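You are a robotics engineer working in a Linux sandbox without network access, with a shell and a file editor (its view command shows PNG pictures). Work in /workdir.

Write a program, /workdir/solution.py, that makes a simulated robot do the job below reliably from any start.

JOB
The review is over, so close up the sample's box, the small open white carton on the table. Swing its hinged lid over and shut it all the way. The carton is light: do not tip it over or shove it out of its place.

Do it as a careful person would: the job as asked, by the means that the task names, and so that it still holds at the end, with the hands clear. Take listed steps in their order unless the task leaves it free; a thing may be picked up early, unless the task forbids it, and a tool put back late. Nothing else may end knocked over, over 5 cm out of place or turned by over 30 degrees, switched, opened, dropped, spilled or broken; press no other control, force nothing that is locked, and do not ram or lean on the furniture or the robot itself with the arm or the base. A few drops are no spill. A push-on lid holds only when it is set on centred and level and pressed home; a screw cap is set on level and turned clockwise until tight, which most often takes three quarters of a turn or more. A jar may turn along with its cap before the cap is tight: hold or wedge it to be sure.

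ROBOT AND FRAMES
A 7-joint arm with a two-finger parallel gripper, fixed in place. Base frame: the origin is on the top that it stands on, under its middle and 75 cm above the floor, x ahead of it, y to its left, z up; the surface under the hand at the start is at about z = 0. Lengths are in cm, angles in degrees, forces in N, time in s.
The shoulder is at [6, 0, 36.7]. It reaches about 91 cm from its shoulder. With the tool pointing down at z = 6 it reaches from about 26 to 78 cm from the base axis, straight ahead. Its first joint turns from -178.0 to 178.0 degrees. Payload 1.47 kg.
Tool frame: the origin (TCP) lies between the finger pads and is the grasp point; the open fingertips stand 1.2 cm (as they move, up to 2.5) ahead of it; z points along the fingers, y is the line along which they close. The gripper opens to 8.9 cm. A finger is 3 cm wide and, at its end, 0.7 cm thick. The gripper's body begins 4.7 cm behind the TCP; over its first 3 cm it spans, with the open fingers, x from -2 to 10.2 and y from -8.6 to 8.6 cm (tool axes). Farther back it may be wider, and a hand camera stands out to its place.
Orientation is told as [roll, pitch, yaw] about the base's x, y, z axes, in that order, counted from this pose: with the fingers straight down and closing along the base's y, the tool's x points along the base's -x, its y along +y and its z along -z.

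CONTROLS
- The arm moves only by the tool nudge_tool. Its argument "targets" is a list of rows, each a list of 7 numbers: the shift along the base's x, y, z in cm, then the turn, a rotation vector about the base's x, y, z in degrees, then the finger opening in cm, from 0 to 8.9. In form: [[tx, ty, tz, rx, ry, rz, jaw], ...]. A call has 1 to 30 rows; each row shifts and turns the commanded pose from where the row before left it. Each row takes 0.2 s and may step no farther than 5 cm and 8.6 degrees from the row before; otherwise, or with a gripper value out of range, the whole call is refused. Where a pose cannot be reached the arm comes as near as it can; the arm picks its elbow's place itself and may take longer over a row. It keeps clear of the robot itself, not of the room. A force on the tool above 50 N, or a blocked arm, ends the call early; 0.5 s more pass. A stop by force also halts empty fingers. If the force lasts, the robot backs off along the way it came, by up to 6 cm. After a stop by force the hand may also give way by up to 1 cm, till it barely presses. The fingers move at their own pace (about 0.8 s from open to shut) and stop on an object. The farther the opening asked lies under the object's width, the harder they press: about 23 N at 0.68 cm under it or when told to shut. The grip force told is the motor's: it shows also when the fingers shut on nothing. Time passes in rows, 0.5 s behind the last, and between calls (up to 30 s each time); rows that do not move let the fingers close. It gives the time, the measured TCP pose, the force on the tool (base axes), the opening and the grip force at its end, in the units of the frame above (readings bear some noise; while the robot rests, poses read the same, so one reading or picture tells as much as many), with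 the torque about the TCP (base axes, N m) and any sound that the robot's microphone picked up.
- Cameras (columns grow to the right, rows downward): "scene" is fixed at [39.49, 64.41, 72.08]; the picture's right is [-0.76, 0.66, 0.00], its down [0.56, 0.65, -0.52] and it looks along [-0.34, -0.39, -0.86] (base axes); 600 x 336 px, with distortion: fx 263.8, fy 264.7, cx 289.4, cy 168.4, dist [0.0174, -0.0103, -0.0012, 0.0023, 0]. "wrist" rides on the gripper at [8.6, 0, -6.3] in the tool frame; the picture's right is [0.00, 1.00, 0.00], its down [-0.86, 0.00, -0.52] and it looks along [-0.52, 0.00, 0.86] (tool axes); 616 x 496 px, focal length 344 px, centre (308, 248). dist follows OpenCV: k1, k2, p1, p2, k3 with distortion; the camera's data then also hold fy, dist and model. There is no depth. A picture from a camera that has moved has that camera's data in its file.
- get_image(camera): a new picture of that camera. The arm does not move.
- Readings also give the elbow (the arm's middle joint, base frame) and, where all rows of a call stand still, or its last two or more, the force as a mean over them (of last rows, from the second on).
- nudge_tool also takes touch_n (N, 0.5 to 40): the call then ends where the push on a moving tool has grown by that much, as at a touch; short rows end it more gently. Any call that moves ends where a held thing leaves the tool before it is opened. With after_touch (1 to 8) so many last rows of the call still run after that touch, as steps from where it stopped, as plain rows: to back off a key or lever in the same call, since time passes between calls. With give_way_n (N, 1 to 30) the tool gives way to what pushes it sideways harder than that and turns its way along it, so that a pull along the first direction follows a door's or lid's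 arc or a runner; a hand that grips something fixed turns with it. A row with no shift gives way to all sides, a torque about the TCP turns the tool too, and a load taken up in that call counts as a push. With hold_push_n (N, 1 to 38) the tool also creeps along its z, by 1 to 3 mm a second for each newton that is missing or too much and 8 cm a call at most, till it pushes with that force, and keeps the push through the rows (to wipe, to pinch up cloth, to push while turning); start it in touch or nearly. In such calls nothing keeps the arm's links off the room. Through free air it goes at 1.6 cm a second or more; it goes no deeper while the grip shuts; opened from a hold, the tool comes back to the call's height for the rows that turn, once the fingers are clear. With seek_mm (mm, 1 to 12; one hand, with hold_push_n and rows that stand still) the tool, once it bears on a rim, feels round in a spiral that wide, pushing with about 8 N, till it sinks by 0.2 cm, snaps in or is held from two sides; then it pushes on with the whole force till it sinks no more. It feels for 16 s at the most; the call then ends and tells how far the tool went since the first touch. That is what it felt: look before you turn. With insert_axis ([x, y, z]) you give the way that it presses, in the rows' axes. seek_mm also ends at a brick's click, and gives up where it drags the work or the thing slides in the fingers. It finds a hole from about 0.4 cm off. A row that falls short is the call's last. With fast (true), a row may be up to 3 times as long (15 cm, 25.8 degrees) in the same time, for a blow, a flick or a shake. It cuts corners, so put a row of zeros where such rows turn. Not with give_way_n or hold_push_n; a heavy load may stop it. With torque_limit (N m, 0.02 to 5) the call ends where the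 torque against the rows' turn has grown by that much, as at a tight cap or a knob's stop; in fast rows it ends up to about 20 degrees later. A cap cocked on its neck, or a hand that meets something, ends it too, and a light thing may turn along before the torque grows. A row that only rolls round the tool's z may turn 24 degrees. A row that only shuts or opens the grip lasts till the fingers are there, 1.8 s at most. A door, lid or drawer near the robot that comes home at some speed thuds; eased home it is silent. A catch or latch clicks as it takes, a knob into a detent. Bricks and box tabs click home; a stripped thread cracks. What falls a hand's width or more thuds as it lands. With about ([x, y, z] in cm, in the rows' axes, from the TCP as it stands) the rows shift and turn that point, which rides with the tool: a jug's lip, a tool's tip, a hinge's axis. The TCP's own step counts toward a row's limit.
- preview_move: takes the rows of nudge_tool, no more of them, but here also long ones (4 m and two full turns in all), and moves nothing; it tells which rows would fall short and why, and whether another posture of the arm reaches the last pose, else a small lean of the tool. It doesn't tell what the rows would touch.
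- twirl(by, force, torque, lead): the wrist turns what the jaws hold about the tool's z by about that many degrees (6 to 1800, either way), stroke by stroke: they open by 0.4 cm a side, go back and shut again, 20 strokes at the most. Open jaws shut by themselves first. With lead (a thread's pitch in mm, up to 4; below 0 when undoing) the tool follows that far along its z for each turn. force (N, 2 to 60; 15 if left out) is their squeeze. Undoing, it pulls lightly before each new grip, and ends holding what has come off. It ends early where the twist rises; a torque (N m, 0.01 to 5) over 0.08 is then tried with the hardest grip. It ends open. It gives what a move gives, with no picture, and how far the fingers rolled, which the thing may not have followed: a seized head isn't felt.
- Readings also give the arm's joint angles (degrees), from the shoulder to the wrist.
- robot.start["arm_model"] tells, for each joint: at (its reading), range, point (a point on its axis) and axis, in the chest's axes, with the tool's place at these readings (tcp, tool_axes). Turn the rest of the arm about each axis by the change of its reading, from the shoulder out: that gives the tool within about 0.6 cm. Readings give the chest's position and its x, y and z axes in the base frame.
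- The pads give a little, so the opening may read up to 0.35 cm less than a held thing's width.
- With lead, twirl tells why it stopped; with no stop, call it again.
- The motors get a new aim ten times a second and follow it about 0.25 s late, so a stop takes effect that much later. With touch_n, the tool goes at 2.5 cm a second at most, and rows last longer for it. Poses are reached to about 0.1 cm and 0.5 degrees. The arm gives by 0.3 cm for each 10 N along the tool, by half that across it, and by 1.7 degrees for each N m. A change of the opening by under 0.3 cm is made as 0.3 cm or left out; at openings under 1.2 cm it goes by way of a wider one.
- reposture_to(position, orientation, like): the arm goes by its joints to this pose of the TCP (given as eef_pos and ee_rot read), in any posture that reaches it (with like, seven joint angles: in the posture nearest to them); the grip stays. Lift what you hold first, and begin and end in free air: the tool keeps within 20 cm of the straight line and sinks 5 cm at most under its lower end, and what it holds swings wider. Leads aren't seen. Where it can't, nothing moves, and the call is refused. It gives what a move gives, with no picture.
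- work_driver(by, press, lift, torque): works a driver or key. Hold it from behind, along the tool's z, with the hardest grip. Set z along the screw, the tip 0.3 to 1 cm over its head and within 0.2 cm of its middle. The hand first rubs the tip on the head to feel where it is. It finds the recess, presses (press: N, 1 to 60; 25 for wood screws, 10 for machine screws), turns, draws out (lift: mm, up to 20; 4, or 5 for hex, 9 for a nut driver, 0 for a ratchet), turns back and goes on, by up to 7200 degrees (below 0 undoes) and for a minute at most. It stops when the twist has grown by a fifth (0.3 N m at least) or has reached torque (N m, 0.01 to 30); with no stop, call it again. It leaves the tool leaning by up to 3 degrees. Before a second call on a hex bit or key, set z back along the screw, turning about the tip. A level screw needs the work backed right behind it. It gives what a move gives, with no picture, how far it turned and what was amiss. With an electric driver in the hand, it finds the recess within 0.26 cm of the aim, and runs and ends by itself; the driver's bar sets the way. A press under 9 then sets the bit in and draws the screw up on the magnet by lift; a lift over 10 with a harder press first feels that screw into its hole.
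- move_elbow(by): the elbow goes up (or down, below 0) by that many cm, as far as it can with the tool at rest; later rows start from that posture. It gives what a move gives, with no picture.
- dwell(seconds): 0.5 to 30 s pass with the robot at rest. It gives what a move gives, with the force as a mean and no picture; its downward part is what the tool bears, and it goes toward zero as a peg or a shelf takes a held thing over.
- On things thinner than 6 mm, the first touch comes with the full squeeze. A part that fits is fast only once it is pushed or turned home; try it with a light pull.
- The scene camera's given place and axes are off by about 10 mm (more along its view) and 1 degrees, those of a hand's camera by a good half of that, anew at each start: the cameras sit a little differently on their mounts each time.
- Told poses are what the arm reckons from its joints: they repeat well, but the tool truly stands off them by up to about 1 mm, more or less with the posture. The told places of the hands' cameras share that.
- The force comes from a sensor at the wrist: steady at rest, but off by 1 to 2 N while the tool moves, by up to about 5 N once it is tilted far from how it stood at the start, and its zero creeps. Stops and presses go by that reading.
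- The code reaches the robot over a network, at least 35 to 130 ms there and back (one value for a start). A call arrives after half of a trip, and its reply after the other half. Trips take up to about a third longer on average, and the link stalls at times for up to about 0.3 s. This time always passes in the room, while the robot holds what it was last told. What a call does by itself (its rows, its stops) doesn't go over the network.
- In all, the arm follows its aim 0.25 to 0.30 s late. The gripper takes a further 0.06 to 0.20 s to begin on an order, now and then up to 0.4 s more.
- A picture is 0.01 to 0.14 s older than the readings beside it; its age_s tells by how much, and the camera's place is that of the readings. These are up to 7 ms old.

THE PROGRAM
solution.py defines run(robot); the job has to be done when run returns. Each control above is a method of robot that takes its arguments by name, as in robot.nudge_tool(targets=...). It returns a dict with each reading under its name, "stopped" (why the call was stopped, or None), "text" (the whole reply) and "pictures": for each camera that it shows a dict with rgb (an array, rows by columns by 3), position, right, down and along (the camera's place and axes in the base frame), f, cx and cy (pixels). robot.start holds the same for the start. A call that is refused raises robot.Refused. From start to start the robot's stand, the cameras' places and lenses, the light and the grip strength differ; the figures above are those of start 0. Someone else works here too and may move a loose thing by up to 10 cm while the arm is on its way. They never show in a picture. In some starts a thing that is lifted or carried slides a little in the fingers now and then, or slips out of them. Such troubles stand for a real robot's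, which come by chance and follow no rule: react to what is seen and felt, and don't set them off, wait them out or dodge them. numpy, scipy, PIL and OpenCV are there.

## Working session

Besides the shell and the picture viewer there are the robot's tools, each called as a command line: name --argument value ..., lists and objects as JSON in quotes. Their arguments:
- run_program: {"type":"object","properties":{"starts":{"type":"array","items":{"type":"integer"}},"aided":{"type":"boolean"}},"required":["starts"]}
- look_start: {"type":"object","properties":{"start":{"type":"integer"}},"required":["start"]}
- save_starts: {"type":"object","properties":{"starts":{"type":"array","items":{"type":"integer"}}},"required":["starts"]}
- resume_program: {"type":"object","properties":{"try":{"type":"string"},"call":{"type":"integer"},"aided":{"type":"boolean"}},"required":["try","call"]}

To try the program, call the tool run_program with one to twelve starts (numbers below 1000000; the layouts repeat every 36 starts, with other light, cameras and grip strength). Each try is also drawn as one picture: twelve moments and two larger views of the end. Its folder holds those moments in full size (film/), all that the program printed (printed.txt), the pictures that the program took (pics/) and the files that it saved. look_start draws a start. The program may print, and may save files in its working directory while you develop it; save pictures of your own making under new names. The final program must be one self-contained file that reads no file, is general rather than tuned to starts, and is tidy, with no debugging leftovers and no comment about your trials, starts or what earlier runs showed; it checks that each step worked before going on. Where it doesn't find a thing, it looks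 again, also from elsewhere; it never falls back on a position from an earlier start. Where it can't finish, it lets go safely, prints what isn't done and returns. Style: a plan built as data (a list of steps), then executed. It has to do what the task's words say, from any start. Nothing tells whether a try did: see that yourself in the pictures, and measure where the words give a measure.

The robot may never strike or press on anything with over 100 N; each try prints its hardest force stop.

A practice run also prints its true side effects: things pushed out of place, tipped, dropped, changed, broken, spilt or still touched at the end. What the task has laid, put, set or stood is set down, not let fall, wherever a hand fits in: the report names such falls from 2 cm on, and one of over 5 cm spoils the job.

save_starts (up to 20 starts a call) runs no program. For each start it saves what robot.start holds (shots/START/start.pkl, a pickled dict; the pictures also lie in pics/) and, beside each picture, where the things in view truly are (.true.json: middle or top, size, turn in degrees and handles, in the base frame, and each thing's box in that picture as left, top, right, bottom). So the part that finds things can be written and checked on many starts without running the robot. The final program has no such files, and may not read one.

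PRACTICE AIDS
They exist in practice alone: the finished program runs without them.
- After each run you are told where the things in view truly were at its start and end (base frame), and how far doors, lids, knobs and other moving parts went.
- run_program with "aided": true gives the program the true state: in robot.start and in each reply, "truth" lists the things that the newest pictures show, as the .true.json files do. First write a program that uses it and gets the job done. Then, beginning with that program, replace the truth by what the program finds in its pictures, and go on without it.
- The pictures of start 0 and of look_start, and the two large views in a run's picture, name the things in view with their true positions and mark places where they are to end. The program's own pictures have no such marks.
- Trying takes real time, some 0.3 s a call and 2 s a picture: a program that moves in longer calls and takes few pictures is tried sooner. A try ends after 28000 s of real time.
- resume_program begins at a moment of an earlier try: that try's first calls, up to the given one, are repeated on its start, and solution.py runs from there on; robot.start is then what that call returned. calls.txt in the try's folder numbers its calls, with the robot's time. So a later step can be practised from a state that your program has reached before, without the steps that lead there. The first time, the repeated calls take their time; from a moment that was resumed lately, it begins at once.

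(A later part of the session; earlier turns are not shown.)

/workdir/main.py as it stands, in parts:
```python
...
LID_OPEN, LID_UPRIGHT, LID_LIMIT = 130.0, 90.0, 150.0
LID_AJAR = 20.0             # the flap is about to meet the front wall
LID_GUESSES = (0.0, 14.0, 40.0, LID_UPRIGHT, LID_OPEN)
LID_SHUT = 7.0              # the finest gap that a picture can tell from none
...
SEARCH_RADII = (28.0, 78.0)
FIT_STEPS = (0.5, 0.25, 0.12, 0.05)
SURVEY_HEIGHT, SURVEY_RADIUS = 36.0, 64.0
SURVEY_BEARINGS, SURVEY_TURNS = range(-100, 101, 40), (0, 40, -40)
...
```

```bash
cd /workdir && sed -i 's/LID_GUESSES = (0.0, 14.0, 40.0, LID_UPRIGHT, LID_OPEN)/LID_GUESSES = (0.0, 14.0, 40.0, 65.0, LID_UPRIGHT, LID_OPEN)/' main_debug.py && grep -v DEBUG main_debug.py > main.py && python - <<'EOF'
s=open('main.py').read()
a='LID_GUESSES = (0.0, 14.0, 40.0, 65.0, LID_UPRIGHT, LID_OPEN)\n'
s=s.replace(a,'')
s=s.replace('FIT_STEPS = (0.5, 0.25, 0.12, 0.05)\n','FIT_STEPS = (0.5, 0.25, 0.12, 0.05)\n'+a)
open('main.py','w').write(s)
EOF
cp main.py solution.py && python -c "import solution" && (python -m pyflakes solution.py 2>&1 | head) ; awk 'length>120' solution.py; grep -n -i -E "debug|fault\b|trial|open\(|truth" solution.py; python - <<'EOF'
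import re
s=open('/workdir/solution.py').read()
print('used once:',[n for n in set(re.findall(r'\b[A-Z][A-Z_]+\b',s))|set(re.findall(r'def (\w+)',s)) if len(re.findall(r'\b'+n+r'\b',s))==1])
EOF
sed -n 1,50p solution.py; sed -n '195,470p' solution.py
```

```text
python3.13: No module named pyflakes
210:                trials = pose + NEIGHBOURS * step
211:                trials[:, LID] = np.clip(trials[:, LID], 0, LID_LIMIT)
212:                trials[:, RISE] = np.clip(trials[:, RISE], -2.5, 2.5)
213:                best = self.agreement(self.unhidden(FIT_SAMPLES, pose), trials, scale).mean(1).argmax()
214:                pose = trials[best]
266:        return max(good, key=lambda s: self.evidence(s.pose), default=None)
used once: ['run', 'INTER_LINEAR']
"""Shut the hinged lid of the small white carton.

The carton is found by matching a model of its edges to the pictures. The fingertips then go behind
the lid, carry it over along its arc and press its flap home from straight above.
Lengths are in cm, angles in degrees, forces in N.
"""
import itertools
from dataclasses import dataclass
from typing import Callable

import cv2
import numpy as np
from scipy.spatial.distance import cdist
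from scipy.spatial.transform import Rotation

# The carton. Its own axes: u along the hinge, v from the hinge to the front wall, z up.
LENGTH, WIDTH, FOOT, RIM = 14.0, 5.0, 0.1, 3.0
LID_DEPTH, FLAP_DEPTH, FLAP_INSET = 4.95, 1.25, 0.3
LID_OPEN, LID_UPRIGHT, LID_LIMIT = 130.0, 90.0, 150.0
LID_AJAR = 20.0             # the flap is about to meet the front wall
LID_SHUT = 7.0              # the finest gap that a picture can tell from none

# A pose of the carton is [x, y, yaw, lid angle, rise]; rise takes up the camera's error in height.
X, Y, YAW, LID, RISE = range(5)

# Seeing.
EDGE_CONTRAST = 0.02        # the gradient of log brightness, per pixel, that counts as half an edge
GOOD_MATCH = 0.68           # the share of the model's edges that a picture has to show
CLEAR_MATCH = 0.76          # the share at which there is no need to look for a better likeness
SEARCH_RADII = (28.0, 78.0)
FIT_STEPS = (0.5, 0.25, 0.12, 0.05)
LID_GUESSES = (0.0, 14.0, 40.0, 65.0, LID_UPRIGHT, LID_OPEN)
SURVEY_HEIGHT, SURVEY_RADIUS = 36.0, 64.0
SURVEY_BEARINGS, SURVEY_TURNS = range(-100, 101, 40), (0, 40, -40)
CLOSE_HEIGHT, SIDE_VIEW_TURN = 15.0, 75.0
SAME_PLACE, SAME_YAW, ROUGHLY_SAME_PLACE, NEARBY = 0.6, 4.0, 3.0, 12.0

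# Moving.
SHOULDER = np.array([6.0, 0.0])
REACH_AT_HEIGHT = ((20.0, 36.0), (71.0, 66.0))  # from the shoulder's axis, with the fingers down
JAW_OPEN, JAW_PUSH = 8.9, 4.0
FINGER_AHEAD, FINGER_HALF_WIDTH = 2.45, 1.5
PUSH_RADIUS = 3.0           # near enough to the hinge that the push stays over the carton's base
BACK_CLEARANCE = 1.8
GUARD_FORCE, PRESS_LIMIT = 5.0, 18.0
PRESS_DEPTHS = np.arange(0.35, 2.0, 0.25)       # how far under the shut lid the fingertips are aimed
SEATED = ((0.1, 3.3), (0.25, 8.0))              # (gap, push): a wider gap takes a firmer push to count as shut
MAX_SETBACKS = 6


        rays /= np.linalg.norm(rays, axis=1, keepdims=True)
        free = np.ones(len(points), bool)
        for corner, a, b in place(PANELS, pose)[0]:
            sides = np.array([a - corner, b - corner])
            normal = np.cross(*sides)
            distance = (corner - points) @ normal / (rays @ normal + 1e-9)
            share = (points + distance[:, None] * rays - corner) @ sides.T / (sides ** 2).sum(1)
            free &= ~((distance > 0.1) & np.all((share > 0) & (share < 1), 1))
        return samples[free]

    def fit(self, pose, steps=FIT_STEPS):
        """Climb from a rough pose to the one whose edges match the picture best."""
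        for step in steps:
            scale = 0.7 * step * self.pixels_per_cm(pose)
            for _ in range(6):
                trials = pose + NEIGHBOURS * step
                trials[:, LID] = np.clip(trials[:, LID], 0, LID_LIMIT)
                trials[:, RISE] = np.clip(trials[:, RISE], -2.5, 2.5)
                best = self.agreement(self.unhidden(FIT_SAMPLES, pose), trials, scale).mean(1).argmax()
                pose = trials[best]
                if best == 0:
                    break
        samples = self.unhidden(FIT_SAMPLES, pose)
        inside = self.shows(place(samples[:, 0], pose)[0])
        match = self.agreement(samples, pose, 1)[0, inside].sum() / max(inside.sum(), 0.4 * len(samples))
        return Sighting(pose, float(match), float(inside.mean()))

    def fits(self, pose):
        """Fits that begin at several scales: a coarse one reaches far, a fine one keeps close edges apart."""
        return [self.fit(pose, FIT_STEPS[first:]) for first in range(3)]

    def evidence(self, pose):
        """Length of edge found less length of edge missing, with coinciding edges counted once."""
        samples = self.unhidden(DENSE_SAMPLES, pose)
        spots = self.project(place(samples[:, 0], pose)[0]) / self.pixels_per_cm(pose)
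        crowding = np.exp(-cdist(spots, spots, "sqeuclidean") / (2 * 0.2 ** 2)).sum(1)
        return float(((self.agreement(samples, pose, 1)[0] - 0.45) / crowding).sum())

    def search(self, lid, count=10):
        """Fits at the most promising places within reach, for about this lid angle."""
        nearest, farthest = SEARCH_RADII
        line = np.arange(-farthest, farthest, 1.0)
        spots = np.stack(np.meshgrid(line, line), -1).reshape(-1, 2)
        radius = np.linalg.norm(spots, axis=1)
        spots = spots[(radius > nearest) & (radius < farthest) & self.shows(np.insert(spots, 2, RIM, 1))]
        if not len(spots):
            return []
        scales = np.ceil(0.3 * self.pixels_per_cm(spots))
        batches, scores = [], []
        for scale, yaw in itertools.product(np.unique(scales), range(0, 360, 10)):
            band = spots[scales == scale]
            batches.append(np.c_[band, np.tile([yaw, lid, 0], (len(band), 1))])
            scores.append(self.agreement(SEARCH_SAMPLES, batches[-1], scale).mean(1))
        poses, scores = np.concatenate(batches), np.concatenate(scores)
        sightings = []
        for _ in range(count):
            pose = poses[scores.argmax()]
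            sightings.append(self.fit(pose))
            near = np.linalg.norm(poses[:, :2] - pose[:2], axis=1) < 2.5
            scores[near & (np.abs(wrap(poses[:, YAW] - pose[YAW])) < 25)] = -1
        return sightings

    def locate(self, expected, plausible):
        """The carton, wherever it now stands in the picture and however its lid does, or None."""
        sightings = [self.fit(expected)] + self.search(expected[LID])
        likeliest = max(sightings, key=lambda s: (plausible(s.pose), s.score)).pose
        if likeliest[LID] < LID_AJAR and abs(wrap(likeliest[YAW] - expected[YAW])) > 90:
            likeliest = likeliest + [0, 0, 180, 0, 0]       # a lowered lid hides which side the hinge is on
        boxes = [likeliest] if same_place(likeliest, expected) else [likeliest, expected]
        sightings = [s for box in boxes for lid in (box[LID], *LID_GUESSES) for s in self.fits(with_lid(box, lid))]
        good = [s for s in sightings if s.score > GOOD_MATCH and plausible(s.pose)]
        return max(good, key=lambda s: self.evidence(s.pose), default=None)


# ---------------------------------------------------------------- moving

def easy_yaw(point):
    """The hand's yaw that leaves the wrist mid-range over this point: the camera is on the outer side."""
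    return bearing(point) - 180


def upright(point, height, yaw):
    """A hand pose [x, y, z, roll, pitch, yaw], fingers down, with the yaw inside the wrist's range."""
    return np.array([*point[:2], height, 0, 0, easy_yaw(point) + wrap(yaw - easy_yaw(point))])


def within_reach(pose):
    offset = pose[:2] - SHOULDER
    share = min(1.0, np.interp(pose[2], *REACH_AT_HEIGHT) / np.linalg.norm(offset))
    return np.array([*(SHOULDER + share * offset), *pose[2:]])


class Arm:
    """Keeps the commanded pose and turns paths into rows."""

    def __init__(self, robot):
        self.robot = robot
        self.reading = robot.start
        self.take_measured_pose(easy_yaw(robot.start["eef_pos"]) - robot.start["joint angles"][6])

    def take_measured_pose(self, near_yaw):
        roll, pitch, yaw = self.reading["ee_rot"]
        self.pose = np.array([*self.reading["eef_pos"], roll, pitch, near_yaw + wrap(yaw - near_yaw)])

    def follow(self, waypoints, jaw, step=4.0, slack=1.0, **options):
        """Go through the waypoints in straight lines; Trouble if the hand is stopped or falls short."""
        path = [self.pose]
        for goal in waypoints:
            change = goal - path[-1]
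            count = int(np.ceil(max(np.linalg.norm(change[:3]) / step, np.linalg.norm(change[3:]) / 8, 1)))
            path += list(np.linspace(path[-1], goal, count + 1)[1:])
        for first in range(0, len(path) - 1, 30):
            part = np.array(path[first:first + 31])
            turns = Rotation.from_euler("xyz", part[:, 3:], degrees=True)
            rows = np.c_[np.diff(part[:, :3], axis=0), (turns[1:] * turns[:-1].inv()).as_rotvec(degrees=True)]
            try:
                self.reading = self.robot.nudge_tool(targets=[[*row, jaw] for row in rows.tolist()], **options)
            except self.robot.Refused as refusal:
                raise Trouble(f"a move was refused ({refusal})") from refusal
            self.pose = part[-1]
            short = np.linalg.norm(self.pose[:3] - self.reading["eef_pos"]) > slack
            if self.reading["stopped"] or short or abs(wrap(self.pose[5] - self.reading["ee_rot"][2])) > 5:
                self.take_measured_pose(part[:, 5].mean())
                raise Trouble(self.reading["stopped"] or "the hand fell short of its aim")

    def travel(self, goal, jaw):
        """Up first, then round the base rather than past it, and down last."""
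        height = max(self.pose[2], goal[2])
        ends = [[np.linalg.norm(p[:2]), bearing(p), *p[3:]] for p in (self.pose, goal)]
        legs = 1 + int(abs(ends[1][1] - ends[0][1]) / 20)
        waypoints = [np.array([*turned(angle) @ [radius, 0], height, *rotation])
                     for radius, angle, *rotation in np.linspace(*ends, legs + 1)]
        self.follow([within_reach(pose) for pose in waypoints + [goal]], jaw)


# ---------------------------------------------------------------- the job

class Job:
    """The steps, and what they have found out so far."""

    def __init__(self, robot):
        self.robot = robot
        self.arm = Arm(robot)
        self.carton = None
        self.swung_at = None
        self.camera_error = np.zeros(2)     # level, in axes that turn with the hand
        self.survey_turns = itertools.cycle(SURVEY_TURNS)

    def look(self):
        picture = self.robot.get_image(camera="wrist")["pictures"]["wrist"]
        return View(picture, -turned(self.arm.pose[5]) @ self.camera_error)

    def plausible(self, pose):
        """Many things look like a shut box, so a lowered lid counts only near where the hand has swung it."""
        return pose[LID] > LID_UPRIGHT or (self.swung_at is not None and apart(pose, self.swung_at) < NEARBY)

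    def hand_at(self, ahead, above):
        """The hand's pose, camera to the front, with the fingertips' leading edge this far from the hinge."""
        v = ahead - WIDTH / 2 - FINGER_HALF_WIDTH
        point = self.carton[:2] + turned(self.carton[YAW]) @ [0, v]
        return upright(point, RIM + above + FINGER_AHEAD, self.carton[YAW] - 90)

    def confirm_in_place(self, lid):
        """Trouble unless a new picture shows the carton where it was measured; gives the lid's angle."""
        seen = max(self.look().fits(with_lid(self.carton, lid)), key=lambda s: s.match)
        if seen.match < GOOD_MATCH - 0.05 or not same_place(seen.pose, self.carton):
            raise Trouble("the carton and its lid are not as expected")
        return seen.pose[LID]

    def places_to_look(self):
        """Where the carton seems to be, and then all round the base, nearest first."""
        if self.carton is not None:
            yield self.carton[:2]
        else:
            hints = [s for picture in self.robot.start["pictures"].values() for s in View(picture).search(LID_OPEN)
                     if s.match > GOOD_MATCH and s.in_view > 0.5 and abs(bearing(s.pose)) < max(SURVEY_BEARINGS)]
            while hints:
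                spot = max(hints, key=lambda s: s.match).pose[:2]
                yield spot
                hints = [s for s in hints if apart(s.pose, spot) > NEARBY]
        remaining = list(SURVEY_BEARINGS)
        while remaining:
            remaining.sort(key=lambda angle: abs(angle - bearing(self.arm.pose)))
            yield turned(remaining.pop(0)) @ [SURVEY_RADIUS, 0]

    def find(self):
        """Look down from high up; each new round of looking has the hand turned another way."""
        turn = next(self.survey_turns)
        sightings = []
        for spot in self.places_to_look():
            yaw = easy_yaw(spot) + turn
            point = spot + turned(yaw) @ [-6.0, 0]
            point *= np.clip(np.linalg.norm(point), 40, SURVEY_RADIUS) / np.linalg.norm(point)
            self.arm.travel(upright(point, SURVEY_HEIGHT, yaw), JAW_OPEN)
            expected = np.array([*spot, 0, LID_OPEN, 0]) if self.carton is None else self.carton
            seen = self.look().locate(expected, self.plausible)
            if seen:
                sightings.append(seen)
                if seen.score > CLEAR_MATCH:
                    break
        if not sightings:
            self.carton = None
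            raise Trouble("the carton is nowhere in sight")
        self.carton = max(sightings, key=lambda s: s.score).pose

    def measure(self):
        """Look from three sides. The camera's mounting error turns with the hand and the carton does not."""
        middle = easy_yaw(self.carton)
        poses, equations = [], []
        for yaw in (middle + SIDE_VIEW_TURN, middle - SIDE_VIEW_TURN, self.carton[YAW] - 90):
            self.arm.travel(upright(self.carton[:2] + turned(yaw) @ [-1.5, 0], CLOSE_HEIGHT, yaw), JAW_OPEN)
            seen = self.look().locate(self.carton, self.plausible)
            if not seen or apart(seen.pose, self.carton) > ROUGHLY_SAME_PLACE:
                raise Trouble("the carton is not where it was first seen")
            poses.append(seen.pose)
            equations.append(np.c_[np.eye(2), turned(yaw)])
        equations, places = np.vstack(equations), np.concatenate([pose[:2] for pose in poses])
        solution = np.linalg.lstsq(equations, places, rcond=None)[0]
        self.carton = poses[-1]
        misfit = np.abs(equations @ solution - places).max()
        if misfit > SAME_PLACE / 2 or max(abs(wrap(p[YAW] - self.carton[YAW])) for p in poses) > SAME_YAW:
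            raise Trouble("the views of the carton disagree")
        self.carton[:2] = solution[:2]
        self.carton[LID] = np.median([pose[LID] for pose in poses])
        self.camera_error += solution[2:]

    def reach_behind(self):
        overhang = max(0.0, -LID_DEPTH * np.cos(np.radians(self.carton[LID])))
        behind = -overhang - BACK_CLEARANCE
        self.arm.travel(self.hand_at(behind, 8.0), JAW_PUSH)
        self.confirm_in_place(self.carton[LID])
        self.arm.follow([self.hand_at(behind, PUSH_RADIUS)], JAW_PUSH, step=0.5, touch_n=GUARD_FORCE)
        self.confirm_in_place(self.carton[LID])

    def swing(self):
        """Push the lid upright, then follow its arc down to where the flap meets the front wall."""
        self.swung_at = self.carton[:2].copy()
        angles = np.radians(np.linspace(LID_UPRIGHT, LID_AJAR, 11))
        arc = [self.hand_at(PUSH_RADIUS * np.cos(a), PUSH_RADIUS * np.sin(a)) for a in angles]
        self.arm.follow(arc, JAW_PUSH, step=0.5, touch_n=GUARD_FORCE)
        self.carton[LID] = self.confirm_in_place(min(self.carton[LID], LID_AJAR - 4))
        if self.carton[LID] > 1.5 * LID_AJAR:
            raise Trouble("the lid has not come down")

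    def press(self):
        """Press straight down, and no harder than it takes to bear on the lid at its shut level."""
        level = self.hand_at(PUSH_RADIUS, 0)[2]
        unloaded = self.arm.reading["force"][2]
        self.carton[LID] = 0
        for depth in PRESS_DEPTHS:
            self.arm.follow([self.hand_at(PUSH_RADIUS, -depth)], JAW_PUSH, step=0.2, slack=np.inf)
            gap, push = self.arm.reading["eef_pos"][2] - level, self.arm.reading["force"][2] - unloaded
            if any(gap < widest and push > least for widest, least in SEATED):
                self.arm.follow([self.hand_at(PUSH_RADIUS, 1.5)], JAW_PUSH)
                return
            if gap < -0.5 or push > PRESS_LIMIT:
                break
        raise Trouble(f"the fingertips ended {gap:+.1f} cm from the shut level, pushing with {push:.0f} N")

    def check_shut(self):
        """With the fingers off the lid, see from the front that it stays down."""
        self.arm.travel(self.hand_at(8.5, 5.5), JAW_OPEN)
        self.robot.dwell(seconds=1.0)
        seen = self.look().locate(self.carton, self.plausible)
        if not seen:
            raise Trouble("the carton does not show from the front")
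        self.carton = seen.pose
        if self.carton[LID] > LID_SHUT:
            raise Trouble(f"the lid stands open by {self.carton[LID]:.0f} degrees")

    def lift_clear(self):
        goal = self.arm.pose.copy()
        goal[2] = max(goal[2], CLOSE_HEIGHT + 5)
        try:
            self.arm.follow([goal], float(np.clip(self.arm.reading["finger_gap"], 0, JAW_OPEN)))
        except Trouble as trouble:
```

```bash
cd /workdir && sed -i 's/\btrials\b/candidates/g; s/^X, Y, YAW, LID, RISE = range(5)$/YAW, LID, RISE = 2, 3, 4/' main.py && grep -n -E '\b[XY]\b' main.py; cp main.py solution.py && python -c "import solution" && awk 'length>120' solution.py; grep -n -i -E "debug|_fired|trial|open\(|truth" solution.py; tail -42 solution.py; md5sum solution.py
```

```text
    def lift_clear(self):
        goal = self.arm.pose.copy()
        goal[2] = max(goal[2], CLOSE_HEIGHT + 5)
        try:
            self.arm.follow([goal], float(np.clip(self.arm.reading["finger_gap"], 0, JAW_OPEN)))
        except Trouble as trouble:
            print(f"The hand did not lift all the way: {trouble}.")


@dataclass(frozen=True)
class Step:
    name: str
    action: Callable[[Job], None]
    retry_from: str


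PLAN = [
    Step("find the carton", Job.find, retry_from="find the carton"),
    Step("measure the carton", Job.measure, retry_from="find the carton"),
    Step("reach behind the lid", Job.reach_behind, retry_from="find the carton"),
    Step("swing the lid over", Job.swing, retry_from="find the carton"),
    Step("press the lid home", Job.press, retry_from="check that the lid is shut"),
    Step("check that the lid is shut", Job.check_shut, retry_from="find the carton"),
]


def run(robot):
    job = Job(robot)
    names = [step.name for step in PLAN]
    index = setbacks = 0
    while index < len(PLAN) and setbacks < MAX_SETBACKS:
        step = PLAN[index]
        try:
            step.action(job)
            index += 1
        except Trouble as trouble:
            print(f"Could not {step.name}: {trouble}.")
            setbacks += 1
            job.lift_clear()
            index = names.index(step.retry_from)
    job.lift_clear()
    print("The carton is shut." if index == len(PLAN) else "Not done: the carton's lid was not seen shut.")
07420318553fefc9b4a494d49b37fc2e  solution.py
```

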